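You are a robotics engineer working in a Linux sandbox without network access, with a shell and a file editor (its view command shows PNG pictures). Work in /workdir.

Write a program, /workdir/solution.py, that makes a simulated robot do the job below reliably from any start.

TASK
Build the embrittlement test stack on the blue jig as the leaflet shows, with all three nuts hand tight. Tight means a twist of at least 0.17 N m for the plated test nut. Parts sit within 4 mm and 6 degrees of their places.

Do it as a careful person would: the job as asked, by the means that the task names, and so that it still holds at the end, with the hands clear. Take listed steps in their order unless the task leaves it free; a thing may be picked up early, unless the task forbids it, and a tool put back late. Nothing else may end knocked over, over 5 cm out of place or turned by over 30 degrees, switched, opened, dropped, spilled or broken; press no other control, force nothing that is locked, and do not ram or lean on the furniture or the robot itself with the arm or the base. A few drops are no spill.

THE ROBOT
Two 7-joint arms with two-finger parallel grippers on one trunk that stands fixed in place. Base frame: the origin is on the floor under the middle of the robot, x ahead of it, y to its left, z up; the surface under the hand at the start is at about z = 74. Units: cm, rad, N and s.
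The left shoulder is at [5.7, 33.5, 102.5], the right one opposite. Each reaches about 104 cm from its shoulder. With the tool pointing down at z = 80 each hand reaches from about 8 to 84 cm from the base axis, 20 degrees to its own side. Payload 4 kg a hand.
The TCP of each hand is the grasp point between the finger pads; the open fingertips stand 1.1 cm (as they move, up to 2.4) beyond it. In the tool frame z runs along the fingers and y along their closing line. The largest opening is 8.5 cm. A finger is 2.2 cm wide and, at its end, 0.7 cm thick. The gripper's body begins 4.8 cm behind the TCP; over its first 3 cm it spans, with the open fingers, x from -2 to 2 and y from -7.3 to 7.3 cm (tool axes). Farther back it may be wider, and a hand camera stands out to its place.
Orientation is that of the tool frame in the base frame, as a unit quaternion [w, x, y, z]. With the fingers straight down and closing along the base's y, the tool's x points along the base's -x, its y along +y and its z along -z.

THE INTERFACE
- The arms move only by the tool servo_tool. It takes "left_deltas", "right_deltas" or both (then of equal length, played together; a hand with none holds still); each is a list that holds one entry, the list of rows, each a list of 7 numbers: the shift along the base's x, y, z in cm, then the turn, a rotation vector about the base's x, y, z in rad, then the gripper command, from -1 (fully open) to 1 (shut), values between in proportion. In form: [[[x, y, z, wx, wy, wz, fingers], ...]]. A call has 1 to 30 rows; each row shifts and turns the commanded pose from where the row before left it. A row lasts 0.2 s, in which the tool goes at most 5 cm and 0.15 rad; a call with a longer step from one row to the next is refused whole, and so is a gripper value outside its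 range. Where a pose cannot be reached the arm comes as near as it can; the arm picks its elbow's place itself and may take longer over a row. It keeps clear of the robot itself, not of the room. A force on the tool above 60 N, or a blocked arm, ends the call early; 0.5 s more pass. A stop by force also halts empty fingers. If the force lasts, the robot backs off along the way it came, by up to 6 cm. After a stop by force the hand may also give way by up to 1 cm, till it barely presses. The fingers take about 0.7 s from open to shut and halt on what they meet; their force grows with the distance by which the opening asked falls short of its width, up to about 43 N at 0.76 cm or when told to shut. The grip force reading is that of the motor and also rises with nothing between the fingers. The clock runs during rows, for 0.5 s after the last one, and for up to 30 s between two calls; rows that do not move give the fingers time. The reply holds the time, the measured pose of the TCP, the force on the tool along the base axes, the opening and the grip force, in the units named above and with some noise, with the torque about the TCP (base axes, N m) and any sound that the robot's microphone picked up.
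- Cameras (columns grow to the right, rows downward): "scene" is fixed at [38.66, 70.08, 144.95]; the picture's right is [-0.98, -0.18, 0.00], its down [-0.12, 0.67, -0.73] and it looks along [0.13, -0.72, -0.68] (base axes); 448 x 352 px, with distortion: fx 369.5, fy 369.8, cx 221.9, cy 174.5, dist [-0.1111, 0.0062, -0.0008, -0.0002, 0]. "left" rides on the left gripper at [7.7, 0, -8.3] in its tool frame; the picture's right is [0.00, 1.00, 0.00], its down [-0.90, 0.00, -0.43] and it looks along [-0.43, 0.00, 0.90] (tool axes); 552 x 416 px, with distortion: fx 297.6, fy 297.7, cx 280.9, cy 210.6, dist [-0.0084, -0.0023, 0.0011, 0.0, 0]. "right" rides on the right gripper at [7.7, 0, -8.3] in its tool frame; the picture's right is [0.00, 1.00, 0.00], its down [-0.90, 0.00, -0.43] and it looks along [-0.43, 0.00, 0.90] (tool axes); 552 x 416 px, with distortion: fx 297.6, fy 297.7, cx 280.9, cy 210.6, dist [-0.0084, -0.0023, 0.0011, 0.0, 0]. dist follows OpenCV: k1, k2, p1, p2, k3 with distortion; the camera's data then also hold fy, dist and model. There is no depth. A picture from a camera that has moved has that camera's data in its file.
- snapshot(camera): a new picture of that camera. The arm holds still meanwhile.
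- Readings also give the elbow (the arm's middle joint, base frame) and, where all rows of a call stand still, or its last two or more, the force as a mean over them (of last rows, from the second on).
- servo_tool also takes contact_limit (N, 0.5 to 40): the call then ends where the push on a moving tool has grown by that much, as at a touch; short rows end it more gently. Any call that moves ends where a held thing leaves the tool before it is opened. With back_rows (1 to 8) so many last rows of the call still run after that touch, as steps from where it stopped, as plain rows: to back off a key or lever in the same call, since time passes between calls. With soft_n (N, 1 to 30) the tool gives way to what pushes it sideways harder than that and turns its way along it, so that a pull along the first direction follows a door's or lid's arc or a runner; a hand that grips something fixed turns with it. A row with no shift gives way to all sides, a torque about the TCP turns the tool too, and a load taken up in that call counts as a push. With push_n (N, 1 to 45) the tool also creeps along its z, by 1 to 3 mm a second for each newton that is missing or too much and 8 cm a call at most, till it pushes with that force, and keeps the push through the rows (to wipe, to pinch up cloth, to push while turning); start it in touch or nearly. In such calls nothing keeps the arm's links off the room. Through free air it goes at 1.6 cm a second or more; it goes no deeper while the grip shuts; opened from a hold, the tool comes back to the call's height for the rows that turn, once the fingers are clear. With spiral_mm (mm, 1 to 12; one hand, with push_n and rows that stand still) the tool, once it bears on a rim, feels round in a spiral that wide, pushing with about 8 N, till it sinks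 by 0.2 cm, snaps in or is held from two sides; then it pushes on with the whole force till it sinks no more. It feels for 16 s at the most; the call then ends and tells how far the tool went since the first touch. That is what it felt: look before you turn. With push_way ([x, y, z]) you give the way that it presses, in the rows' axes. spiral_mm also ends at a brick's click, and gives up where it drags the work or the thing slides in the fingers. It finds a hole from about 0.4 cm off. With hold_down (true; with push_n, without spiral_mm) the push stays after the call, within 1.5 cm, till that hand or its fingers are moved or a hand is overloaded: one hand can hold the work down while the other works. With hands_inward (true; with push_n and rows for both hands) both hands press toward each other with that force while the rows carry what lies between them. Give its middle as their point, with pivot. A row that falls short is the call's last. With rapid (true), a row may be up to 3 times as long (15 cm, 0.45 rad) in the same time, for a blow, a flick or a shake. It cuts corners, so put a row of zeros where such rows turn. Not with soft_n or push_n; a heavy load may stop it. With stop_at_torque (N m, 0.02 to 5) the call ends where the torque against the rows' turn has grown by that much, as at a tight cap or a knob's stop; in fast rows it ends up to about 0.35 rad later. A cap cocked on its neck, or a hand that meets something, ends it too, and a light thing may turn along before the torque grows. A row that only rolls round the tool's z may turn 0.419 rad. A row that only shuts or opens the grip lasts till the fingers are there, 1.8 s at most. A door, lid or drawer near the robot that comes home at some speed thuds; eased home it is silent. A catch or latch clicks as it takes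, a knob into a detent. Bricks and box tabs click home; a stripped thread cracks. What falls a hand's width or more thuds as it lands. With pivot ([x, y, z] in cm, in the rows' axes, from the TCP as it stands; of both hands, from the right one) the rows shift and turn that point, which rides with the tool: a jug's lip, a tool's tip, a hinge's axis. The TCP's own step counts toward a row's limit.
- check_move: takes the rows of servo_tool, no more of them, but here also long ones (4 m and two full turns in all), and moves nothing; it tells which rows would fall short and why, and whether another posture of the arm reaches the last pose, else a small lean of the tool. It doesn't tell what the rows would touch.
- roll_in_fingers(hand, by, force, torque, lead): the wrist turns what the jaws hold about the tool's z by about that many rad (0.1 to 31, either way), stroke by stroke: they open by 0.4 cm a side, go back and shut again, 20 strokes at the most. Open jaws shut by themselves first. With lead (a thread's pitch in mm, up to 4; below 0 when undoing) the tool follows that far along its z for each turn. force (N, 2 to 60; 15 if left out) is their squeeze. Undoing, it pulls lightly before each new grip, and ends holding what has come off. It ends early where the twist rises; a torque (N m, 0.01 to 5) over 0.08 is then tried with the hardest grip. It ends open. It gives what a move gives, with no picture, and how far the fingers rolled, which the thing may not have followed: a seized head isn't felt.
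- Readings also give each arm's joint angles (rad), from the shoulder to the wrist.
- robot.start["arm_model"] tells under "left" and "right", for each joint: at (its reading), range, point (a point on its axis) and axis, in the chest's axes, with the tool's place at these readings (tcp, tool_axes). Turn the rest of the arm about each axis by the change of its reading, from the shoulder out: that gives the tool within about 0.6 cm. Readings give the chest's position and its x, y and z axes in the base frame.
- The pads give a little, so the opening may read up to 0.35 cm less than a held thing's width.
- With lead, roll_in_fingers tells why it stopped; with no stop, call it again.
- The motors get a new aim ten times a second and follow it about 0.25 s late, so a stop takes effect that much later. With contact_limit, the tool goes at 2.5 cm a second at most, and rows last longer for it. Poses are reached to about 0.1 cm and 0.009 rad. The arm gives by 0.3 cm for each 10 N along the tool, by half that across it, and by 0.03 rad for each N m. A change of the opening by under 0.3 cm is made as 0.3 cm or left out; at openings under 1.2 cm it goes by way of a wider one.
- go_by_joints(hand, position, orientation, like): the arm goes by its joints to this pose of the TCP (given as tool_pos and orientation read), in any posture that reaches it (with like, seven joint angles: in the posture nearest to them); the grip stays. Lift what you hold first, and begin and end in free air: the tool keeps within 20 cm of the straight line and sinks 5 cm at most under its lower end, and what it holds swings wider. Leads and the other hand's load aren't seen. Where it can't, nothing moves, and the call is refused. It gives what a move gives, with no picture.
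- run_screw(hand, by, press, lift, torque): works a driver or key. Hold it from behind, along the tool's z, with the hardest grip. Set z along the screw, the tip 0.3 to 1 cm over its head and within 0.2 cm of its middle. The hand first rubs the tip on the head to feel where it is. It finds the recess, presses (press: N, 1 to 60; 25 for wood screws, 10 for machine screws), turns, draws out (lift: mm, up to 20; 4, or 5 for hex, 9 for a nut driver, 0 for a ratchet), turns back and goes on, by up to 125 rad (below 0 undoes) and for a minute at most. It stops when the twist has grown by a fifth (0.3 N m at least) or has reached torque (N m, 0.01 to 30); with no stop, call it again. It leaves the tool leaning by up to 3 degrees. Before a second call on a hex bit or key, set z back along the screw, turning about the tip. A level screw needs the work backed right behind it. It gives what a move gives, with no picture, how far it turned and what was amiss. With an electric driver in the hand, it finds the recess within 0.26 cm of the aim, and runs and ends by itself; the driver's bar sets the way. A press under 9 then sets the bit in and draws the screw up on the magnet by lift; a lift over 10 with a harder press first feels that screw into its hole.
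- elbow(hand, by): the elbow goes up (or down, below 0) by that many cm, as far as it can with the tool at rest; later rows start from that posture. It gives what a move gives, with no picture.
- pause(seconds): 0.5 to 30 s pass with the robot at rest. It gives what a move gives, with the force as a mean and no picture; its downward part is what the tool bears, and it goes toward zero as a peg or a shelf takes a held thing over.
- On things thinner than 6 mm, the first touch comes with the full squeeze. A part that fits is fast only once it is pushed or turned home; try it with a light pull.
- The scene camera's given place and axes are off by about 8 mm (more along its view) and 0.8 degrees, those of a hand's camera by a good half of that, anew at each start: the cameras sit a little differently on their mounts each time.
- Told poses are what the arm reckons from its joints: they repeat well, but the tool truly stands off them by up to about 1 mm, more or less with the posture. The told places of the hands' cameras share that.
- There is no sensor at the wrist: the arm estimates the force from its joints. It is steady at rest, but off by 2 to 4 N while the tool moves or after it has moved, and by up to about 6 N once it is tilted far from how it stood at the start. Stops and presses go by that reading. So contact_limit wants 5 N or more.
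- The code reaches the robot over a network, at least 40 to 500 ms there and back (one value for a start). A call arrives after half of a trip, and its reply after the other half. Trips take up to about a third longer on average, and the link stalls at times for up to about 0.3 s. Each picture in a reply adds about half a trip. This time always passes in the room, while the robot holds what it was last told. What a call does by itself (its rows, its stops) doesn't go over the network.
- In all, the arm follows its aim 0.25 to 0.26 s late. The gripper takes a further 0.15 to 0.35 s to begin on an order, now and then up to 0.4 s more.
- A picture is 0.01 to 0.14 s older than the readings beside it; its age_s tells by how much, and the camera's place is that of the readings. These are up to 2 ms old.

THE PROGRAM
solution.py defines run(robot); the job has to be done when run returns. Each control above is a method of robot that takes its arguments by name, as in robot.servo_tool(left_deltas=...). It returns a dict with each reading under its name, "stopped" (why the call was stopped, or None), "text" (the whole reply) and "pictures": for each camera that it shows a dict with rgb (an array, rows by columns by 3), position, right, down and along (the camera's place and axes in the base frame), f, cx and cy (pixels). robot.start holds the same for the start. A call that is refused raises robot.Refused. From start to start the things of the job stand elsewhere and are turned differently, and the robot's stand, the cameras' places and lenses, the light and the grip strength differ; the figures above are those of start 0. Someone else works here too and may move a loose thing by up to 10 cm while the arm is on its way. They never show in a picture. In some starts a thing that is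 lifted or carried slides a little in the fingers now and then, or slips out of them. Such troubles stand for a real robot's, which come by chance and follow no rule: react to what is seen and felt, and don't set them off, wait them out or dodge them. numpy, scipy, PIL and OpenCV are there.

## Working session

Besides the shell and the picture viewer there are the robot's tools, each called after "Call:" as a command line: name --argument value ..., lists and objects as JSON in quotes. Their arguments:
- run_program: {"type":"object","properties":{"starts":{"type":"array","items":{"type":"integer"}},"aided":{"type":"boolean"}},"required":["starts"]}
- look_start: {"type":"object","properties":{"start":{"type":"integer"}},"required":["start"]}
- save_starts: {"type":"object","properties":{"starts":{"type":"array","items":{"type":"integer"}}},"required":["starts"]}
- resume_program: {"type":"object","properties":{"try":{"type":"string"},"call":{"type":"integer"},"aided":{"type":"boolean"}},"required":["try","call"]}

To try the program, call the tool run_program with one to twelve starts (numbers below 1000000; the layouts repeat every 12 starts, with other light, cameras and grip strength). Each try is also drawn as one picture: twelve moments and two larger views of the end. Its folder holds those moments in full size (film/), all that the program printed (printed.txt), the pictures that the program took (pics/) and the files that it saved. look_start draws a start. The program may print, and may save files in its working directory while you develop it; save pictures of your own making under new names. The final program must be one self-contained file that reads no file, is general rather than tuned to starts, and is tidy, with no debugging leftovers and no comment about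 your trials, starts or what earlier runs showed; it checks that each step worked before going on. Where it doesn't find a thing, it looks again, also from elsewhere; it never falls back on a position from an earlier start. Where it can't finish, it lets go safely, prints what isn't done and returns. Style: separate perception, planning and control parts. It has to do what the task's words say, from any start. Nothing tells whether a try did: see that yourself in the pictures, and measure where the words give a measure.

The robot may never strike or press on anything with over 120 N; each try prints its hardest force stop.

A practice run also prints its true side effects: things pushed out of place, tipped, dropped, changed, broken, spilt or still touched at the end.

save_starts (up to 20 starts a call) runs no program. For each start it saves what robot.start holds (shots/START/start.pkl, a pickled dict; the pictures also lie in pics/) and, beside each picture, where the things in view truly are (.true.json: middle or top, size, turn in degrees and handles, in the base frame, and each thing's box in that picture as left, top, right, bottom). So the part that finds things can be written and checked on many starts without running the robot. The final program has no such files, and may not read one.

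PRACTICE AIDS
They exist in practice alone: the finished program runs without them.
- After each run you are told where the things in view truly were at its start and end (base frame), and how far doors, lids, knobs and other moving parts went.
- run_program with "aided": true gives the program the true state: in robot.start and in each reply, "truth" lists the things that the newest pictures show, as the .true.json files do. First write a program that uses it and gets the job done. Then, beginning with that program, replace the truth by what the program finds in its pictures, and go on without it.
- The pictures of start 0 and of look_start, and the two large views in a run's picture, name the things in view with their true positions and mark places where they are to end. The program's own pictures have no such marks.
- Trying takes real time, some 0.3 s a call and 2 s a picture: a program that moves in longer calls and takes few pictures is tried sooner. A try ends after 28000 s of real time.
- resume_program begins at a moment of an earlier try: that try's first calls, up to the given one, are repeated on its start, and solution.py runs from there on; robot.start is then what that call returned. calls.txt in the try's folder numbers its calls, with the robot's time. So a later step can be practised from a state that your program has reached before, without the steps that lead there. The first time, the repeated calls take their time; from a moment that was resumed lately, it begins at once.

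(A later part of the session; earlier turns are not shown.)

```bash
cd /workdir && cat src/f_plan.py src/g_control.py
```

```text
# ======================================================================================
# Planning
# ======================================================================================

SIDES = {"left": 1, "right": -1}
DOWN = np.diag([-1.0, 1.0, -1.0])       # fingers down, closing along y
FLIP = Pose(R=np.diag([1.0, -1.0, -1.0]))
OPEN = 8.5
BOLT_TOP = 7.95                         # above the middle of the jig


def attitude(yaw, lean):
    """Tool axes from the turn about the vertical and the rotation that then leans the tool."""
    return rot(lean) @ rot(UP * yaw) @ DOWN


class Reach:
    """Where one arm can put its tool, and how it gets there without winding up its wrist."""

    def __init__(self, start, side):
        model = start["arm_model"][side]
        shoulder, elbow, wrist = np.array(model["point"])[1::2]
        self.side, self.sign = side, SIDES[side]
        self.shoulder = start["chest position"] + shoulder @ np.array(start["chest axes"])
        self.upper, self.fore, self.hand = norm(elbow - shoulder), norm(wrist - elbow), norm(model["tcp"] - wrist)

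    def span(self, tool):
        """From the shoulder to the wrist."""
        return tool.p - self.hand * tool.axis - self.shoulder

    def slack(self, tool):
        return self.upper + self.fore - norm(self.span(tool))

    def angles(self, tool):
        """The lean, the yaw within the last joint's travel, and that yaw as seen from the shoulder."""
        lean = unit(cross(tool.axis, UP)) * angle_between(tool.axis, -UP)
        outward = bearing(self.span(tool))
        spin = (self.sign * (bearing(-rot(-lean) @ tool.R[:, 0]) - outward) + 0.5) % (2 * np.pi) - 0.5
        return lean, outward + self.sign * spin, spin

    def strain(self, tool, lift=0.0):
        """How awkward a pose is, with the room to lift the tool from it; infinite out of reach."""
        span = self.span(tool)
        length, slack = norm(span), min(self.slack(tool), self.slack(tool.raised(lift)) + 0.3)
        if slack < 1.2 or length < 32:
            return np.inf
        spin = self.angles(tool)[2] / DEG
        dip = np.arccos((self.fore ** 2 + length ** 2 - self.upper ** 2) / (2 * self.fore * length))
        forearm = rot(unit(cross(UP, span)) * dip) @ span
        bend = angle_between(forearm, tool.axis) / DEG
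        if not (10 < spin < 310 and 15 < bend < 110):
            return np.inf
        return 0.3 * max(0, 5 - slack) + 0.04 * max(0, 35 - spin) + 0.002 * spin + 0.05 * max(0, 35 - bend)

    def within(self, tool):
        """The pose, drawn toward the shoulder if it lies too far out."""
        inward = -unit(self.span(tool) * [1, 1, 0])
        return tool.shifted(inward * 1.2 * max(0, 0.9 - self.slack(tool)))

    def path(self, waypoints, step, turn):
        """Poses along the waypoints, from the first to the last, evenly spaced and at most a step and a turn apart."""
        marks = []
        for i, pose in enumerate(waypoints):
            lean, yaw, _ = self.angles(pose)
            if i and waypoints[i - 1].angle_to(pose) < 0.45:
                yaw = marks[-1][3] + wrap(yaw - marks[-1][3])
            marks.append(np.r_[pose.p, yaw, lean])
        legs = [max(norm(leg[:3]) / step, (abs(leg[3]) + norm(leg[4:])) / turn, 1e-6) for leg in np.diff(marks, axis=0)]
        times = np.r_[0, np.cumsum(legs)]
        even = np.linspace(0, times[-1], int(times[-1]) + 2)
        return [Pose(mark[:3], attitude(mark[3], mark[4:]))
                for mark in np.transpose([np.interp(even, times, column) for column in np.transpose(marks)])]


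class Room:
    """The obstacles near a place."""

    def __init__(self, world, centre, reach, but=None):
        def near(points):
            return points[np.linalg.norm(points[:, :2] - centre[:2], axis=1) < reach + 0.8 * (points[:, 2] - world.table)]
        things = world.around(centre, reach + 8, but) + world.stands + [world.board]
        self.world = world
        self.hard = near(np.vstack([world.leaflet] + [thing.skin for thing in things]))
        self.soft = near(world.hull.points)

    def headroom(self, tool, gap):
        """Height of the hand above the table or the board."""
        corners = tool(hand_corners(gap))
        return float(np.min(corners[:, 2] - self.world.ground(corners, 0.1)))

    def clearance(self, tool, gap, load=None, cloth_too=False):
        points = np.vstack([self.hard, self.soft]) if cloth_too else self.hard
        points = tool.local(points)
        points = points[points[:, 2] < (5 if load is None else 14)]
        if not len(points):
            return 3.0
        nearest = hand_distance(points, gap).min()
        if load is not None:
            nearest = min(nearest, load.shape.distance(load.pose.local(points)).min())
        return min(float(nearest), 3.0)

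    def cloth_cost(self, tool, gap):
        """Grows with the cloth that the hand would push into or have between its fingers."""
        points = tool.local(self.soft)
        points = points[points[:, 2] < 3.5]
        if not len(points):
            return 0.0
        pinched = (np.abs(points[:, 0]) < 1.7) & (np.abs(points[:, 1]) < gap / 2 + 1.2) & (points[:, 2] > -2)
        return 1.2 * np.sqrt(np.sum(hand_distance(points, gap) < 0.5) + 6 * np.sum(pinched))

    def cloth_in_sight(self, eye, target):
        sight = unit(eye - target)
        rel = self.soft - target
        return bool(np.any((rel @ sight > 1.5) & (np.linalg.norm(np.cross(rel, sight), axis=1) < 0.7)))


def lowest(tool, gap, load=None):
    """Height of the lowest point of the hand and what it holds."""
    points = hand_corners(gap) if load is None else np.vstack([hand_corners(gap), load.pose(load.shape.corners)])
    return float(tool(points)[:, 2].min())


def route(reach, world, start, goal, gap, load):
    """Waypoints from one tool pose to another: up, across, and down.

    An empty hand stays above everything that could stand on the table. A part is carried no higher
    than what is known to be in its way.
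    """
    low = load is not None and not world.misses("bolt")
    floor = world.table + 4.8 if low else world.jig.p[2] + BOLT_TOP + 1.3
    room = Room(world, (start.p + goal.p) / 2, norm(goal.p - start.p) / 2 + 12)
    poses = reach.path([start, goal], 3.0, 0.3)
    heights = []
    for pose in poses:
        least = max(0, floor - lowest(pose, gap, load))
        lifts = (lift for lift in least + np.arange(0, 18, 1.0)
                 if room.clearance(reach.within(pose.raised(lift)), gap, load, cloth_too=True) > 1.2)
        heights.append(pose.p[2] + (least if pose in (poses[0], poses[-1]) else next(lifts, least + 18)))
    heights = ndimage.maximum_filter1d(heights, 3)
    steps = np.abs(np.subtract.outer(*[np.arange(len(poses))] * 2))
    heights = np.max(heights - (2.5 if load else 0.5) * steps, 1)
    return [reach.within(pose.raised(height - pose.p[2])) for pose, height in zip(poses, heights)] + [goal]


def viewpoint(reach, world, start, target, distance, taken=(), spin=None):
    """A tool pose that has the target in the middle of the picture, from a side not yet taken."""
    outward = bearing(target - reach.shoulder)
    room = Room(world, target, distance)
    yaw_now = reach.angles(start)[1]
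    options = []
    for farther, lean, turn in itertools.product((0, 4, 9, 15), (0, 12, 24), range(30, 301, 30)):
        yaw = outward + reach.sign * turn * DEG
        R = attitude(yaw, heading(outward - np.pi / 2) * lean * DEG)
        sight = -R @ MOUNT.axis
        tool = Pose(target + (distance + farther) * sight - R @ MOUNT.p, R)
        cost = reach.strain(tool) + 0.15 * farther + 0.03 * lean
        cost += 0.2 * abs(yaw - yaw_now) if spin is None else 0.03 * abs(turn - spin)
        cost += sum(8 * max(0, 1 - angle_between(sight, old - target) / 0.55) for old in taken)
        if cost < np.inf and lowest(tool, OPEN) > world.table + 10.5:
            options.append((cost + 3 * room.cloth_in_sight(tool(MOUNT.p), target), tool))
    for _, tool in sorted(options, key=lambda option: option[0]):
        if room.clearance(tool, OPEN, cloth_too=True) > 1.5:
            return tool
    return None


# A way to hold a kind of thing: the place on its axis, how far the fingertips go beyond it, the
# stretch of the axis along which it can be pinched, its width there, the closing directions
# (degrees from its x axis) and a cost.
Hold = namedtuple("Hold", "z depth low high width turns cost")
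ALL_ROUND, FLATS, CORNERS = range(0, 360, 15), range(0, 360, 60), range(30, 360, 60)
HOLDS = {
    "bolt": [Hold(2.5, 1.15, -2.7, 3.6, 1.6, ALL_ROUND, 0), Hold(0.8, 1.0, -2.7, 3.6, 1.6, ALL_ROUND, 0.6),
             Hold(-1.3, 1.0, -2.7, 3.6, 1.6, ALL_ROUND, 1.2), Hold(-3.4, 0.9, -3.75, -2.75, 2.4, FLATS, 2),
             Hold(-3.4, 0.9, -3.75, -2.75, 2.77, CORNERS, 2.5)],
    "plate": [Hold(0, 0.42, -0.5, 0.5, 4.0, (90, 270), 0)],
    "sleeve": [Hold(0, 0.65, -1.25, 1.25, 2.9, ALL_ROUND, 0), Hold(0, -0.15, -1.25, 1.25, 2.9, ALL_ROUND, 0.8)],
    "washer": [Hold(0, 0.32, -0.2, 0.2, 3.2, ALL_ROUND, 0)],
    "nut": [Hold(0, 0.45, -0.75, 0.75, 2.4, FLATS, 0), Hold(0, 0.0, -0.75, 0.75, 2.4, FLATS, 1.5),
            Hold(0, 0.45, -0.75, 0.75, 2.77, CORNERS, 1), Hold(0, 0.0, -0.75, 0.75, 2.77, CORNERS, 2.5)],
}
SLANTS = [0] + [side * angle for angle in (5, 10, 15, 22, 30, *range(40, 141, 10)) for side in (-1, 1)]
SEAT_TURNS = {"bolt": FLATS, "plate": (0, 180)}
SEAT_SLANT = {"nut": 4, "washer": 12}   # degrees between the tool and the axis; 18 for the others
LET_GO_TILT = {"bolt": 3, "sleeve": 14}  # degrees from which a thing falls onto its foot; 24 for the others
DETOUR = 6.0                            # cost of setting a thing down to take it anew

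Grasp = namedtuple("Grasp", "reach tool opening width load")
Placing = namedtuple("Placing", "cost seat goal")


def upright_in_hand(load):
    """The same held thing, with its axis toward the wrist if both its ends are alike."""
    return load.at(load.pose @ FLIP) if load.kind != "bolt" and load.pose.axis[2] > 0 else load


def can_seat(load):
    """Whether a thing is held straight enough to go onto the stack."""
    load = upright_in_hand(load)
    on_flats = abs(wrap(bearing(load.pose.R[1]), np.pi / 3)) < 0.15
    return angle_between(load.pose.axis, -UP) < SEAT_SLANT.get(load.kind, 18) * DEG and (on_flats or load.kind != "nut")


def hover_height(world, goal, load):
    """How far above its goal a thing is held to be looked at: just clear of the bolts."""
    return world.jig.p[2] + BOLT_TOP + 1.6 - load.at(goal).skin[:, 2].min()


class Placer:
    """Chooses where a held thing goes: into one of the free seats, or to a clear spot on the table."""

    def __init__(self, world, seats, spoilt=()):
        self.world, self.seats = world, seats
        self.at_jig = Room(world, world.jig.p, 16)
        spots = world.board.pose(at_height(grid(3.0, 18, 4.6) + [0, -22], -0.5))
        middle = spots.mean(0)
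        self.at_spots = Room(world, middle, 35)
        taken = np.vstack([self.at_spots.hard, self.at_spots.soft, *spoilt])
        free = cKDTree(taken[:, :2]).query(spots[:, :2])[0]
        merit = np.minimum(free, 9) - 0.08 * np.abs(spots[:, 1])
        self.spots = [spots[merit.argmax()]]
        self.spots.append(spots[np.argmax(merit - 20 * (np.linalg.norm(spots - self.spots[0], axis=1) < 8))])

    def seatings(self, reach, load):
        for seat in self.seats if can_seat(load) else ():
            lift = hover_height(self.world, seat.pose, load)
            for turn in SEAT_TURNS.get(load.kind, ALL_ROUND):
                goal = seat.pose @ Pose(R=rot(UP * turn * DEG))
                yield Placing(reach.strain(goal @ load.pose.inverse(), lift), seat, goal)

    def set_downs(self, reach, load):
        held = DOWN @ load.pose.R
        slant = angle_between(held[:, 2], UP)
        hinge = unit(cross(UP, held[:, 2]))
        most = LET_GO_TILT.get(load.kind, 24) * DEG
        tilts = [(0, 0)] + [(share * most, 1.5 * share) for share in (0.5, 1) if slant > 0.5]
        if slant > 0.7 and load.kind in ("bolt", "sleeve", "nut"):
            tilts.append((RESTS[load.kind][1][0] * DEG, 1.3 * DETOUR))
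        for tilt, cost in tilts:
            if abs(tilt - slant) < 58 * DEG:
                R = rot(hinge * (tilt - slant)) @ held
                foot = (load.shape.corners @ R.T)[:, 2].min()
                for spot, turn in itertools.product(self.spots, range(0, 360, 30)):
                    goal = Pose(spot - UP * foot, rot(UP * turn * DEG) @ R)
                    strain = reach.strain(goal @ load.pose.inverse(), 9)
                    yield Placing(DETOUR + cost + 2 * abs(tilt - slant) ** 2 + strain, None, goal)

    def placings(self, reach, load, width):
        """The ways to put a thing (upright in the hand) down, the cheapest first."""
        gap = width + 1.0
        for options in (self.seatings, self.set_downs):
            for placing in sorted((p for p in options(reach, load) if p.cost < np.inf), key=lambda p: p.cost):
                room = self.at_jig if placing.seat else self.at_spots
                tool = (placing.goal @ load.pose.inverse()).raised(0.6)
                if room.headroom(tool, gap) > 0 and room.clearance(tool, gap, None if placing.seat else load) > 0.05:
                    yield placing


def grip_poses(thing):
    """Tool poses that pinch a thing, each with its hold and a cost."""
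    axis = thing.pose.axis
    for hold in HOLDS[thing.kind]:
        if thing.kind == "bolt" and axis[2] > 0.7 and hold.z < 2:
            continue
        first = thing.pose.R[:, 0] if hold.turns is not ALL_ROUND or axis[2] > 0.99 else unit(cross(axis, UP))
        for turn in hold.turns:
            closing = rot(axis * turn * DEG) @ first
            roll = abs(np.arcsin(np.clip(closing[2], -1, 1))) / DEG
            for slant in SLANTS if roll < (36 if hold.turns is not ALL_ROUND else 20) else ():
                along = rot(closing * slant * DEG) @ -axis
                lean = angle_between(along, -UP) / DEG
                if lean < 58:
                    tcp = thing.p + hold.z * axis + (hold.depth - fingertip(hold.width)) * along
                    tool = Pose(tcp, np.array([cross(closing, along), closing, along]).T)
                    yield tool, hold, hold.cost + 0.04 * lean + 0.05 * roll


def way_out(tool):
    """The most upward direction in which the fingers can slide past a thing."""
    closing = tool.R[:, 1]
    return unit(UP - closing[2] * closing)


def workable_grasp(reach, room, thing, tool, hold):
    """The grasp at this pose, kept off the table, and its cost; None if it can't be made."""
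    out = way_out(tool)
    least = 0.12 if thing.kind in ("washer", "plate") else 0.25
    tool = tool.shifted(out * max(0, least - room.headroom(tool, hold.width)) / out[2])
    load = thing.at(tool.inverse() @ thing.pose)
    line = load.pose(np.outer(np.linspace(hold.low, hold.high, 40), UP))
    pinched = np.mean((np.abs(line[:, 0]) < 1.1) & (line[:, 2] < fingertip(hold.width))) * (hold.high - hold.low)
    share = pinched / min(hold.high - hold.low, 1.6)
    if share < 0.45 or hand_distance(load.skin, hold.width + 0.5).min() < 0.08:
        return None
    options = []
    for spare, cost in ((1.8, 0), (1.2, 0.3), (0.7, 1.2)):
        opening = hold.width + spare
        clear = room.clearance(tool, opening)
        if clear > 0.1 and room.headroom(tool, opening) > 0.1:
            cost += 4 * max(0, 0.6 - clear) + 4 * max(0, 0.8 - share) + room.cloth_cost(tool, opening)
            options.append((cost, Grasp(reach, tool, opening, hold.width, load)))
    return min(options, key=lambda option: option[0], default=None)


def grasps(reaches, world, thing, placer, failed=()):
    """Grasps of a thing with the best placing that each allows, the cheapest first."""
    room, order, queue = Room(world, thing.p, 14, thing), itertools.count(), []
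    for tool, hold, cost in grip_poses(thing):
        detour = 0 if can_seat(thing.at(tool.inverse() @ thing.pose)) else DETOUR
        cost += sum(3 for old in failed if norm(old.p - tool.p) < 2 and old.angle_to(tool) < 0.4)
        for reach in reaches:
            total = cost + reach.strain(tool, 9) + 0.01 * abs(thing.p[1] - reach.shoulder[1])
            if total < np.inf:
                queue.append((total + detour, next(order), "pose", detour, (reach, room, thing, tool, hold)))
    heapq.heapify(queue)
    while queue:
        cost, _, stage, detour, item = heapq.heappop(queue)
        if stage == "pose":
            option = workable_grasp(*item)
            if option:
                heapq.heappush(queue, (cost + option[0], next(order), "grasp", detour, option[1]))
        elif stage == "grasp":
            placing = next(placer.placings(item.reach, upright_in_hand(item.load), item.width), None)
            if placing:
                heapq.heappush(queue, (cost - detour + placing.cost, next(order), "whole", 0, (item, placing)))
        else:
            yield item


# ======================================================================================
# Control
# ======================================================================================

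class Mishap(Exception):
    """A step went wrong and can be tried anew."""


class GiveUp(Exception):
    """The job can't be finished."""


class Arm:
    """One arm with its gripper and its camera."""

    POSTURE = [-0.7, 0.5, -1.0, 1.6, 0.45, 1.3, 1.8]    # elbow up and out, the wrist unwound
    SHUT = 0.0

    def __init__(self, robot, side):
        self.robot, self.side = robot, side
        self.reach, self.camera = Reach(robot.start, side), Camera()
        self.rest = Pose([27, 44 * SIDES[side], 106], attitude(0.9 * SIDES[side], np.zeros(3)))
        self.load, self.width = None, None      # the held thing in the tool frame, and its width
        self.lost_at = None                     # where a held thing last left the hand
        self.read(robot.start)
        self.opening = min(self.gap, OPEN)

    def read(self, reply):
        w, x, y, z = reply[f"{self.side}_orientation"]
        self.pose = Pose(reply[f"{self.side}_tool_pos"], Rotation.from_quat([x, y, z, w]).as_matrix())
        self.gap, self.joints = reply[f"{self.side}_finger_gap"], np.array(reply[f"{self.side}_joint angles"])

    def call(self, control, **arguments):
        """Runs one control of the robot; a held thing has to be there still afterwards."""
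        try:
            reply = getattr(self.robot, control)(**arguments)
        except self.robot.Refused as reason:
            raise Mishap(f"{control} was refused: {reason}") from reason
        self.read(reply)
        if self.load and (self.gap < self.width - 0.75 or "left the tool" in (reply["stopped"] or "")):
            kind, self.lost_at, self.load = self.load.kind, self.pose(self.load.p), None
            raise Mishap(f"the {kind} slipped out of the {self.side} hand")
        return reply

    def rows(self, waypoints, step, turn):
        poses = self.reach.path(waypoints, step, turn)
        fingers = 1 - 2 * self.opening / OPEN
        return [[*map(float, b.p - a.p), *map(float, rotvec(b.R @ a.R.T)), fingers] for a, b in zip(poses, poses[1:])]

    def still(self, count):
        return [[0.0] * 6 + [1 - 2 * self.opening / OPEN]] * count

    def play(self, rows, **options):
        """Plays rows in as many calls as they need; tells why they were stopped, if they were."""
        for i in range(0, len(rows), 30):
            stopped = self.call("servo_tool", **{f"{self.side}_deltas": [rows[i:i + 30]]}, **options)["stopped"]
            if stopped:
                return stopped
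        return None

    def can_follow(self, *waypoints):
        rows = self.rows([self.pose, *waypoints], 12, 0.6)
        try:
            return not any("fall short" in key for key in self.robot.check_move(**{f"{self.side}_deltas": [rows[:30]]}))
        except self.robot.Refused:
            return False

    def run(self, rows):
        """Plays rows through free air."""
        stopped = self.play(rows + self.still(1))
        if stopped:
            raise Mishap(f"the {self.side} arm was stopped: {stopped}")

    def move(self, goal, step=4.0):
        self.run(self.rows([self.pose, goal], step, 0.135))

    def feel(self, *waypoints, force=8.0):
        """Goes slowly, till the last waypoint or a touch; tells whether it touched."""
        legs = itertools.pairwise([self.pose, *waypoints])
        return bool(self.play([row for leg in legs for row in self.rows(leg, 0.35, 0.03)], contact_limit=force))

    def route(self, world, goal, start=None):
        return route(self.reach, world, start or self.pose, goal, max(self.gap, self.opening), self.load)

    def travel(self, world, goal):
        """Goes by a free way; the way up at its start and the way down at its end are kept straight."""
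        up, *across, over, goal = self.route(world, goal)
        step = 2.5 if self.load else 4.5
        legs = [[self.pose, up], [up, *across, over], [over, goal]]
        self.run([row for leg in legs if norm(leg[0].p - leg[-1].p) + leg[0].angle_to(leg[-1]) > 1e-3
                  for row in self.rows(leg, step, 0.135)])

    def arrive(self, world, goal):
        """Travels to a pose that has to be met."""
        self.travel(world, goal)
        if norm(self.pose.p - goal.p) > 0.8 or self.pose.angle_to(goal) > 0.06:
            raise Mishap(f"the {self.side} arm fell short")

    def set_fingers(self, opening):
        self.opening = opening
        self.play(self.still(3))

    def let_go(self, spare=1.2):
        self.load = None
        self.set_fingers(min(self.gap + spare, OPEN))

    def find_hole(self):
        """Feels round on a rim for the hole, then presses in; tells whether it felt the hole."""
        return "sank" in (self.play(self.still(3), push_n=10.0, spiral_mm=5.0, push_way=[0.0, 0.0, -1.0]) or "")

    def screw(self, torque):
        """Turns what is between the fingers clockwise for a while; tells whether the torque was reached."""
        self.load = None
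        reply = self.call("roll_in_fingers", hand=self.side, by=31.0, force=20.0, torque=torque, lead=2.0)
        self.opening = self.gap
        return "torque asked" in (reply["stopped"] or "")

    def look(self, known=None):
        picture = self.robot.snapshot(camera=self.side)["pictures"][self.side]
        if self.load and known is not None:
            known = known + [self.load.at(self.pose @ self.load.pose)]
        return View(picture, self.camera, self.pose.p, self.gap, known)

    def go_by_joints(self, goal):
        x, y, z, w = map(float, Rotation.from_matrix(goal.R).as_quat())
        self.call("go_by_joints", hand=self.side, position=list(map(float, goal.p)), orientation=[w, x, y, z],
                  like=self.POSTURE)

    def park(self, world):
        """Goes out of the other arm's way, and back into its usual posture."""
        if norm(self.pose.p - self.rest.p) > 3:
            self.travel(world, self.rest)
        if np.abs(self.joints - self.POSTURE).max() > 1.2:
            self.go_by_joints(self.rest)
```

```bash
cd /workdir && cat src/h_job.py; cat dev/debug.py
```

```text
# ======================================================================================
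# The job
# ======================================================================================

Layer = namedtuple("Layer", "name kind slots height")   # height of its middle above the jig's middle
LAYERS = [
    Layer("the bolts", "bolt", SLOTS, 4.2), Layer("the lower plate", "plate", (0,), 1.95),
    Layer("the sleeves", "sleeve", SLOTS, 3.7), Layer("the upper plate", "plate", (0,), 5.45),
    Layer("the washers", "washer", SLOTS, 6.15), Layer("the nuts", "nut", SLOTS, 7.1),
]
TORQUE = 0.38       # N m: hand tight, and well over the 0.17 asked


class Job:
    def __init__(self, robot):
        self.arms = {side: Arm(robot, side) for side in SIDES}
        self.world = None
        self.working = None         # the arm that is not parked
        self.lead = None            # where the part that was last handled is likely to be
        self.failed_grasps = []
        self.unseen_at = None       # where a part could not be made out from above the grasp

    def use(self, arm):
        if self.working not in (None, arm):
            self.working.park(self.world)
        self.working = arm
        return arm

    # ---- looking ----

    def look_at(self, arm, target, distance, taken=(), spin=None):
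        """A list with the view of a target, or an empty one where the arm can't get to see it."""
        tool = viewpoint(arm.reach, self.world, arm.pose, target, distance, taken, spin)
        if tool is None:
            return []
        self.use(arm).opening = OPEN
        arm.travel(self.world, tool)
        return [arm.look(self.world.coloured())]

    def nearest_arm(self, point):
        return min(self.arms.values(), key=lambda arm: norm(point - arm.reach.shoulder) - 8 * (arm is self.working))

    def examine(self, point, wanted, distance=22.0, reach=12.0, taken=()):
        """Looks at a place from two sides and brings the world up to date there."""
        arm, views = self.nearest_arm(point), []
        for _ in range(2):
            views += self.look_at(arm, point, distance, [*taken, *(view.pose.p for view in views)])
        if views:
            self.world.review(views, point, reach, wanted)
        return views

    def spot_jig(self):
        for x, y, height, yaw in ((46, 6, 104, 0.0), (50, -6, 102, 0.4), (42, 16, 108, 0.0), (56, 8, 102, 1.2)):
            for arm in self.arms.values():
                arm.opening = OPEN
                arm.move(Pose([x, y * arm.reach.sign, height], attitude(yaw * arm.reach.sign, np.zeros(3))))
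                jig = find_jig(arm.look())
                if jig:
                    self.working = arm
                    return jig
                arm.move(arm.rest)
        raise GiveUp("the blue jig is not to be seen")

    def measure_jig(self, arm):
        """Calibrates an arm's camera on the jig, whose height it takes by a light touch."""
        views = []
        for distance, spin in ((27, 30), (22, 120), (25, 210), (22, 300), (22, 60)):
            views += self.look_at(arm, self.world.jig.p + 1.3 * UP, distance, spin=spin)
        jig = calibrate(views, self.world.jig)
        touches = [Pose(jig.pose([slot * PITCH / 2, 0, 1.3 + fingertip(0)]), attitude(jig.pose.yaw + turn, np.zeros(3)))
                   for slot in (-1, 1) for turn in (-np.pi / 2, np.pi / 2)]
        touch = min(touches, key=lambda tool: arm.reach.strain(tool, 9))
        if arm.reach.strain(touch, 9) < np.inf:
            arm.opening = arm.SHUT
            arm.arrive(self.world, touch.raised(2.2))
            if arm.feel(touch.raised(-1.5), force=7.0) and arm.pose.p[2] < touch.p[2] + 1.5:
                jig = calibrate(views, jig.at(jig.pose.raised(arm.pose.p[2] - touch.p[2])), height_known=True)
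            arm.move(touch.raised(8))
        return jig, views

    def sweep(self, arm, distance, spins, shift=0.0):
        """Views of an arm's half of the table."""
        places = [(-21, 10), (3, 8), (3, 26), (1, 44), (-20, 36)]
        views = []
        for (back, along), spin in zip(places, itertools.cycle(spins)):
            target = self.world.board.pose([-arm.reach.sign * (along + shift), back, 0.5])
            views += self.look_at(arm, target, distance, spin=spin)
        return views

    def survey(self):
        """Finds the jig, calibrates both cameras and finds all the loose things."""
        for arm in self.arms.values():
            arm.go_by_joints(arm.rest)
        self.world = World(self.spot_jig())
        jigs, views = [], []
        for arm in sorted(self.arms.values(), key=lambda arm: arm is not self.working):
            jig, close_views = self.measure_jig(arm)
            jigs.append(jig.pose)
            self.world = World(jig)
            views += close_views + self.sweep(arm, 33, (30, 90, 30, 60, 120))
        middle = Pose(np.mean([jig.p for jig in jigs], 0), rot(UP * np.mean([jig.yaw for jig in jigs])))
        self.world = World(Thing("jig", middle))
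        views = [view.afresh(self.world.coloured()) for view in views]
        self.world.hull.carve(views)
        self.world.discover(views)

    def search_near(self, kind, place):
        """Looks about a place, ever wider, till no part of a kind is missing."""
        taken = []
        for distance in (25, 31, 38):
            if self.world.misses(kind):
                taken += [view.pose.p for view in self.examine(place, kind, distance, distance - 8, taken)]

    def candidates(self, kind):
        """Parts of a kind, each freshly seen from close by; the whole table is searched when none is left."""
        def confirmed():
            examined = []
            while waiting := [t for t in self.world.loose(kind) if all(norm(t.p - p) > 1.5 for p in examined)]:
                place = min(waiting, key=lambda t: self.lead is None or norm(t.p - self.lead) > 12).p
                self.examine(place, kind)
                found = [t for t in self.world.loose(kind) if norm(t.p - place) < 2.5][:1]
                examined += [place] + [t.p for t in found]
                if not found:
                    self.lead = place
                    self.search_near(kind, place)
                yield from found

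        yield from confirmed()
        for distance, spins, shift in ((33, (120, 30), 0), (26, (60, 150), -6), (26, (210, 30), 5)):
            for arm in sorted(self.arms.values(), key=lambda arm: arm is not self.working):
                views = self.sweep(arm, distance, spins, shift)
                self.world.hull.carve(views)
                self.world.discover(views)
                self.world.find_fallen(kind, views)
                yield from confirmed()

    # ---- handling ----

    def choose_grasp(self, kind, seats):
        reaches = [arm.reach for arm in self.arms.values()]
        for thing in self.candidates(kind):
            options = grasps(reaches, self.world, thing, Placer(self.world, seats), self.failed_grasps)
            for grasp, placing in itertools.islice(options, 25):
                arm = self.use(self.arms[grasp.reach.side])
                there = (placing.goal @ upright_in_hand(grasp.load).pose.inverse()).raised(4)
                if arm.can_follow(*arm.route(self.world, grasp.tool), *arm.route(self.world, there, grasp.tool)):
                    return arm, thing, grasp
        raise GiveUp(f"no {kind} is to be found within reach")

    def pick(self, arm, thing, grasp):
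        self.lead = thing.p
        out = way_out(grasp.tool)
        clear = max(thing.skin[:, 2].max() + 0.6 - lowest(grasp.tool, grasp.opening), 1.0) / out[2]
        arm.opening = grasp.opening
        arm.arrive(self.world, grasp.tool.shifted(out * (clear + 2)))
        view, others = arm.look(self.world.coloured()), self.world.around(thing.p, 8, thing)
        seen = judge(fit(thing, [view], firmness([0.15, 0.15, 0.005], [1e-4, 1e-4, 0.02]), others), [view], others)
        if seen.score < 0.55 or Trace(view, thing, others).share < 0.3:
            if self.unseen_at is None or norm(self.unseen_at - thing.p) > 0.5:
                self.unseen_at = thing.p
                raise Mishap(f"the {thing.kind} is not to be seen where it was")
            seen = thing
        tool = seen.pose @ grasp.load.pose.inverse()
        self.failed_grasps.append(grasp.tool)
        arm.move(tool.shifted(out * clear))
        if arm.feel(tool.shifted(out * (clear - 0.2)), tool) and norm(arm.pose.p - tool.p) > 0.35:
            raise Mishap(f"the fingers met something beside the {thing.kind}")
        arm.set_fingers(arm.SHUT)
        if abs(arm.gap - grasp.width) > 0.45:
            arm.set_fingers(grasp.opening)
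            raise Mishap(f"the fingers did not close on the {thing.kind}")
        self.failed_grasps.pop()
        self.world.take(thing)
        held = arm.pose.inverse() @ seen.pose
        arm.load = upright_in_hand(thing.at(Pose(held.p * [1, 0, 1], grasp.load.pose.R)))
        arm.width = arm.gap
        arm.move(arm.pose.shifted(out * 2.5), step=1.0)

    def present(self, arm, seats, spoilt):
        """Carries the held thing to just above where it goes, and sees how it sits in the fingers."""
        for _ in range(3):
            for placing in itertools.islice(Placer(self.world, seats, spoilt).placings(arm.reach, arm.load, arm.width), 15):
                tool = placing.goal @ arm.load.pose.inverse()
                hover = tool.raised(hover_height(self.world, placing.goal, arm.load) if placing.seat else 4)
                if arm.can_follow(*arm.route(self.world, hover), tool):
                    break
            else:
                raise Mishap(f"there is no way to put the {arm.load.kind} down")
            arm.arrive(self.world, hover)
            view, before = arm.look(self.world.coloured()), arm.load.pose
            arm.load = upright_in_hand(in_hand(view, arm.load))
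            if norm(arm.load.p - before.p) < 0.6 and angle_between(arm.load.pose.axis, before.axis) < 4 * DEG:
                break
        return placing, view

    def set_down(self, arm, goal, insist):
        """Stands the held thing on the table, unless it meets something higher; tells whether it did."""
        tool = goal @ arm.load.pose.inverse()
        arm.move(tool.raised(1.5), step=1.5)
        arm.feel(tool.raised(self.world.table - lowest(tool, arm.gap) - 0.1), force=7.0)
        if arm.pose.p[2] > tool.p[2] + 1.0 and not insist:
            arm.move(tool.raised(4), step=1.5)
            return False
        thing = Thing(arm.load.kind, goal, score=1.0)
        arm.let_go(1.8)
        arm.move(arm.pose.raised(thing.skin[:, 2].max() + 1.5 - lowest(arm.pose, arm.opening)), step=2.0)
        self.world.things.append(thing)
        self.lead = thing.p
        return True

    def insert(self, arm, goal, view):
        """Lowers the held thing into its pocket or over its bolts; tells whether it went in."""
        kind, world = arm.load.kind, self.world
        hiding = [arm.load.at(view.tool @ arm.load.pose)] + [t for t in world.around(goal.p, 12) if t in world.things]
        goal = goal.shifted(common_shift([world.jig, *world.stack], view, hiding))
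        if kind == "nut":
            goal = goal.raised(NUT_RUN)
        rim = world.jig.p[2] + (1.3 if kind == "bolt" else BOLT_TOP) - arm.load.at(goal).skin[:, 2].min()
        tool = goal @ arm.load.pose.inverse()

        def short():
            return arm.pose.p[2] - tool.p[2]

        arm.move(tool.raised(rim + 0.7), step=1.5)
        arm.feel(tool.raised(rim + 0.5), tool.raised(-0.5))
        found = short() > max(rim - 0.6, 0.22) and arm.find_hole()
        if 0.5 < short() < rim - 0.6:
            arm.feel(arm.pose.raised(-short() - 0.5), force=16.0)
        if short() < max(rim - 0.8, 0.6 if found else 0.3):
            return True
        arm.move(arm.pose.raised(rim + 1.5 - short()), step=1.0)
        return False

    def deliver(self, arm, seats):
        """Puts the held thing into a seat, which is returned, or else sets it down to be taken anew."""
        spoilt = []
        for attempt in range(5):
            placing, view = self.present(arm, seats if attempt < 2 else [], spoilt)
            if placing.seat and self.insert(arm, placing.goal, view):
                return placing.seat
            if not placing.seat:
                if self.set_down(arm, placing.goal, insist=len(spoilt) > 1):
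                    return None
                spoilt.append(placing.goal.p)
        raise Mishap(f"the {arm.load.kind} could not be put down")

    def rise(self, arm):
        """Lifts the hand straight up, till it is clear of the bolts."""
        lift = self.world.jig.p[2] + BOLT_TOP + 1.5 - lowest(arm.pose, arm.opening)
        if lift > 0:
            arm.move(arm.reach.within(arm.pose.raised(lift)), step=2.0)

    def tighten(self, arm):
        """Runs the nut between the fingers down its bolt, till it is tight."""
        if not any(arm.screw(TORQUE) for _ in range(5)):
            raise Mishap("the nut did not come tight")

    def retighten(self, nut):
        """Takes hold of a nut that is on its bolt already, and tightens it."""
        options = [(arm.reach.strain(tool, 9), arm, tool) for arm in self.arms.values()
                   for tool, hold, cost in grip_poses(nut) if hold is HOLDS["nut"][0] and cost < 0.1]
        _, arm, tool = min(options, key=lambda option: option[0])
        self.use(arm).opening = 3.8
        arm.arrive(self.world, tool.raised(3))
        arm.feel(tool.raised(2.8), tool)
        self.tighten(arm)
        self.rise(arm)

    def confirm(self, arm, seat):
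        """Looks at a seat, from up to three sides; a part that sits in it joins the stack."""
        views = []
        for _ in range(3):
            views += self.look_at(arm, seat.p, 20, [view.pose.p for view in views])
            part = in_seat(seat, views, self.world.around(seat.p, 10))
            if part and abs(part.p[2] - seat.p[2]) < 0.35:
                self.world.seat(seat, part)
                return
        raise Mishap(f"the {seat.kind} does not sit as it should")

    def add_part(self, kind, seats):
        """Brings one part into its seat, or at least a step nearer to it."""
        arm, thing, grasp = self.choose_grasp(kind, seats)
        self.pick(arm, thing, grasp)
        seat = self.deliver(arm, seats)
        if seat:
            self.lead = seat.p
            if kind == "nut":
                self.tighten(arm)
            else:
                arm.let_go()
            self.rise(arm)
            self.confirm(arm, seat)
            self.lead = None

    def free_hand(self):
        """Gets the working hand empty and clear of everything."""
        arm = self.working
        if arm.load:
            self.deliver(arm, [])
        elif arm.lost_at is not None:
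            self.lead, arm.lost_at = np.r_[arm.lost_at[:2], self.world.table + 1.5], None
        self.rise(arm)

    def recover(self, kind, seats):
        """After a mishap, finds out where the part has got to: it may also be in one of the seats."""
        self.free_hand()
        if not self.world.misses(kind) or self.lead is None:
            return
        if norm((self.lead - self.world.jig.p)[:2]) < 13:
            arm, views = self.nearest_arm(self.world.jig.p), []
            for _ in range(2):
                views += self.look_at(arm, self.world.jig.p + 4 * UP, 23, [view.pose.p for view in views])
            for seat in seats:
                part = in_seat(seat, views, self.world.around(seat.p, 10))
                if part and kind == "nut":
                    self.retighten(part)
                    self.confirm(self.working, seat)
                elif part and abs(part.p[2] - seat.p[2]) < 0.35:
                    self.world.seat(seat, part)
        self.search_near(kind, self.lead)

    def build(self, layer):
        seats = [Thing(layer.kind, self.world.jig.pose @ Pose([slot * PITCH, 0, layer.height])) for slot in layer.slots]
        troubled = False
        for _ in range(10 + 6 * len(seats)):
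            free = [seat for seat in seats if not self.world.is_filled(seat)]
            if not free:
                return
            try:
                if troubled:
                    self.recover(layer.kind, free)
                else:
                    self.add_part(layer.kind, free)
                troubled = False
            except Mishap as mishap:
                print(f"Trying anew: {mishap}")
                troubled = True
        raise GiveUp(f"too many attempts at {layer.name} failed")

    def withdraw(self):
        """Lets go of anything held, and takes both hands away."""
        try:
            if self.world and self.working:
                self.free_hand()
                self.working.park(self.world)
        except Mishap as mishap:
            print(f"The hands could not be taken away: {mishap}")


def run(robot):
    job, to_do = Job(robot), list(LAYERS)
    try:
        job.survey()
        while to_do:
            job.build(to_do[0])
            print(f"Done: {to_do.pop(0).name}")
    except (GiveUp, Mishap) as reason:
        print(f"Not done: {', '.join(layer.name for layer in to_do)} ({reason})")
    job.withdraw()


# ---------------- dev only ----------------
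import time as _time, pickle as _pickle
np.set_printoptions(precision=2,suppress=True,linewidth=220)
_LOG=open('log.txt','w'); _T0=_time.time(); _S={'t':0,'n':0,'truth':[],'views':[]}
_KIND={'plated test bolt':'bolt','spacer sleeve':'sleeve','plated test nut':'nut','hardened washer':'washer','hardened plate':'plate','bolt jig':'jig'}
def _log(*a): print('[%d %4.0f %4.0f]'%(_S['n'],_S['t'],_time.time()-_T0),*a,file=_LOG,flush=True)
def _true(kind,p):
    c=[t for t in _S['truth'] if _KIND.get(t['name'])==kind]
    if not c: return ''
    t=min(c,key=lambda t:norm(t['centre']-p)); return 'err%s tilt %s yaw %s'%(p-t['centre'],t['tilt'],t['yaw'])
def _th(t): return '%s%s t%.0f y%.0f s%.2f e%.1f'%(t.kind,t.p,angle_between(t.pose.axis,UP)/DEG,t.pose.yaw/DEG,t.score,t.evidence)
class _Robot:
    def __init__(s,r): s.r=r; s.start=r.start; s.Refused=r.Refused
    def __getattr__(s,name):
        def f(**k):
            _S['n']+=1
            r=getattr(s.r,name)(**k)
            _S['t']=r.get('t',_S['t'])
            if r.get('truth'): _S['truth']=r['truth']
            opts={a:b for a,b in k.items() if not a.endswith('deltas')}
            side=k.get('hand') or ('left' if 'left_deltas' in k else 'right')
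            if name=='check_move':
                if 'fall short' in r['text']: _log('   check',r['text'][:260])
            elif name!='snapshot' and (opts or r['stopped']):
                _log('   ',name,opts if name=='servo_tool' else (r.get('fingers rolled'),r[side+'_joint angles'] if name=='go_by_joints' else ''),r[side+'_tool_pos'],'gap',r[side+'_finger_gap'],'F',r[side+'_contact_force'],(r['stopped'] or '').replace('; the commanded pose is now the measured one','').replace('the force on the tool changed by as much as was asked; the commanded pose now lies on the row\'s line, as far along as the tool got','TOUCH')[:300],
                  {a:b for a,b in r.items() if 'spiral_mm' in k and not a.startswith(('left','right','chest')) and a not in('t','text','stopped','truth','pictures')} or '')
            return r
        return f
def _wrap(owner,name,after=None,before=None):
    g=owner[name] if isinstance(owner,dict) else getattr(owner,name)
    def f(*a,**k):
        if before: before(*a,**k)
        try: r=g(*a,**k)
        except Mishap as e:
            if not getattr(e,'seen',0): e.seen=1; _log('MISHAP',name,e)
            raise
        if after: after(r,*a,**k)
        return r
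    if isinstance(owner,dict): owner[name]=f
    else: setattr(owner,name,f)
def _look(v,arm,*a,**k):
    v.n=_S['n']
    _pickle.dump(dict(n=v.n,picture={a:b for a,b in v.picture.items() if a!='rgb'},side=arm.side,tcp=v.tool.p,gap=v.gap,error=(arm.camera.error.p,arm.camera.error.R),cast=arm.camera.cast,
        load=arm.load and (arm.load.kind,arm.load.p,arm.load.pose.R),truth=_S['truth'],
        world=_S['job'].world and {k:[(t.kind,t.p,t.pose.R,t.score,t.evidence) for t in ts] for k,ts in (('jig',[_S['job'].world.jig]),('stack',_S['job'].world.stack),('things',_S['job'].world.things))}),open('views.pkl','ab'))
_wrap(Arm,'look',_look)
_G=globals()
_wrap(_G,'find_jig',lambda r,v:_log('find_jig',r and _th(r),r and _true('jig',r.p)))
_wrap(_G,'calibrate',lambda r,vs,*a,**k:_log('calibrate',len(vs),_th(r),_true('jig',r.p),'cam',vs[0].camera.error.p,rotvec(vs[0].camera.error.R)/DEG,'cast %.2f'%vs[0].camera.cast))
_wrap(Job,'survey',lambda r,j:[_log('  found',_th(t)) for t in sorted(j.world.things,key=lambda t:t.kind)]+[_log('hull',len(j.world.hull.points))])
_wrap(Job,'examine',lambda r,j,p,*a,**k:_log('examine',p,a[:2],[v.n for v in r],[_th(t)+' '+_true(t.kind,t.p) for t in j.world.things if norm(t.p-p)<3 or len(a)>1 and t.kind==a[0]]))
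_wrap(Job,'sweep',lambda r,j,arm,*a:_log('sweep',arm.side,a,[v.n for v in r]))
def _gr(r,j,*a):
    arm,t,g=r; l,y,s=arm.reach.angles(g.tool)
    _log('grasp',arm.side,_th(t),'tcp',g.tool.p,'lean %.0f spin %.0f open %.1f w %.1f slack %.1f'%(norm(l)/DEG,s/DEG,g.opening,g.width,arm.reach.slack(g.tool)),'seat' if can_seat(g.load) else 'DETOUR')
_wrap(Job,'choose_grasp',_gr)
_wrap(Job,'pick',lambda r,j,arm,t,g:_log('picked gap',arm.gap,'load',arm.load.p,_true(t.kind,arm.pose(arm.load.p))))
def _ih(r,v,load): _log('in_hand',v.n,'d',r.p-load.p,'rot',rotvec(r.pose.R@load.pose.R.T)/DEG,'s%.2f'%r.score,_true(r.kind,v.tool(r.p)))
_wrap(_G,'in_hand',_ih)
_wrap(_G,'common_shift',lambda r,ts,*a:_log('shift',r,_true('jig',ts[0].p+r)))
_wrap(Job,'present',lambda r,j,arm,*a:_log('present','seat' if r[0].seat else 'table',r[0].goal.p,'lean %.0f'%(norm(arm.reach.angles(arm.pose)[0])/DEG)))
_wrap(Job,'insert',lambda r,j,arm,g,v:_log('insert',r,'off',arm.pose(arm.load.p)-g.p,_true(arm.load.kind,g.p)))
_wrap(Job,'set_down',lambda r,j,arm,g,**k:_log('set_down',r))
_wrap(Job,'add_part'); _wrap(Job,'recover',None,lambda j,*a:_log('recover'))
_wrap(_G,'in_seat',lambda r,seat,vs,o:_log('in_seat',[v.n for v in vs],r and ('d',r.p-seat.p,'s%.2f'%r.score),_true(seat.kind,seat.p)))
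_wrap(World,'find_fallen',lambda r,w,k,vs,*a:_log('find_fallen',k,[v.n for v in vs],[_th(t) for t in w.loose(k)]))
_wrap(Job,'retighten',None,lambda j,n:_log('retighten',_th(n)))
_oinit=Job.__init__
def _init(j,r): _oinit(j,r); _S['job']=j
Job.__init__=_init
_run=run
def run(robot):
    cv2.setNumThreads(1)
    _run(_Robot(robot)); _log('end'); print('calls',_S['n'],'sim',_S['t'],'real %.0f cpu %.0f MB %.0f'%(_time.time()-_T0,_time.process_time(),__import__('resource').getrusage(0).ru_maxrss/1024))
```

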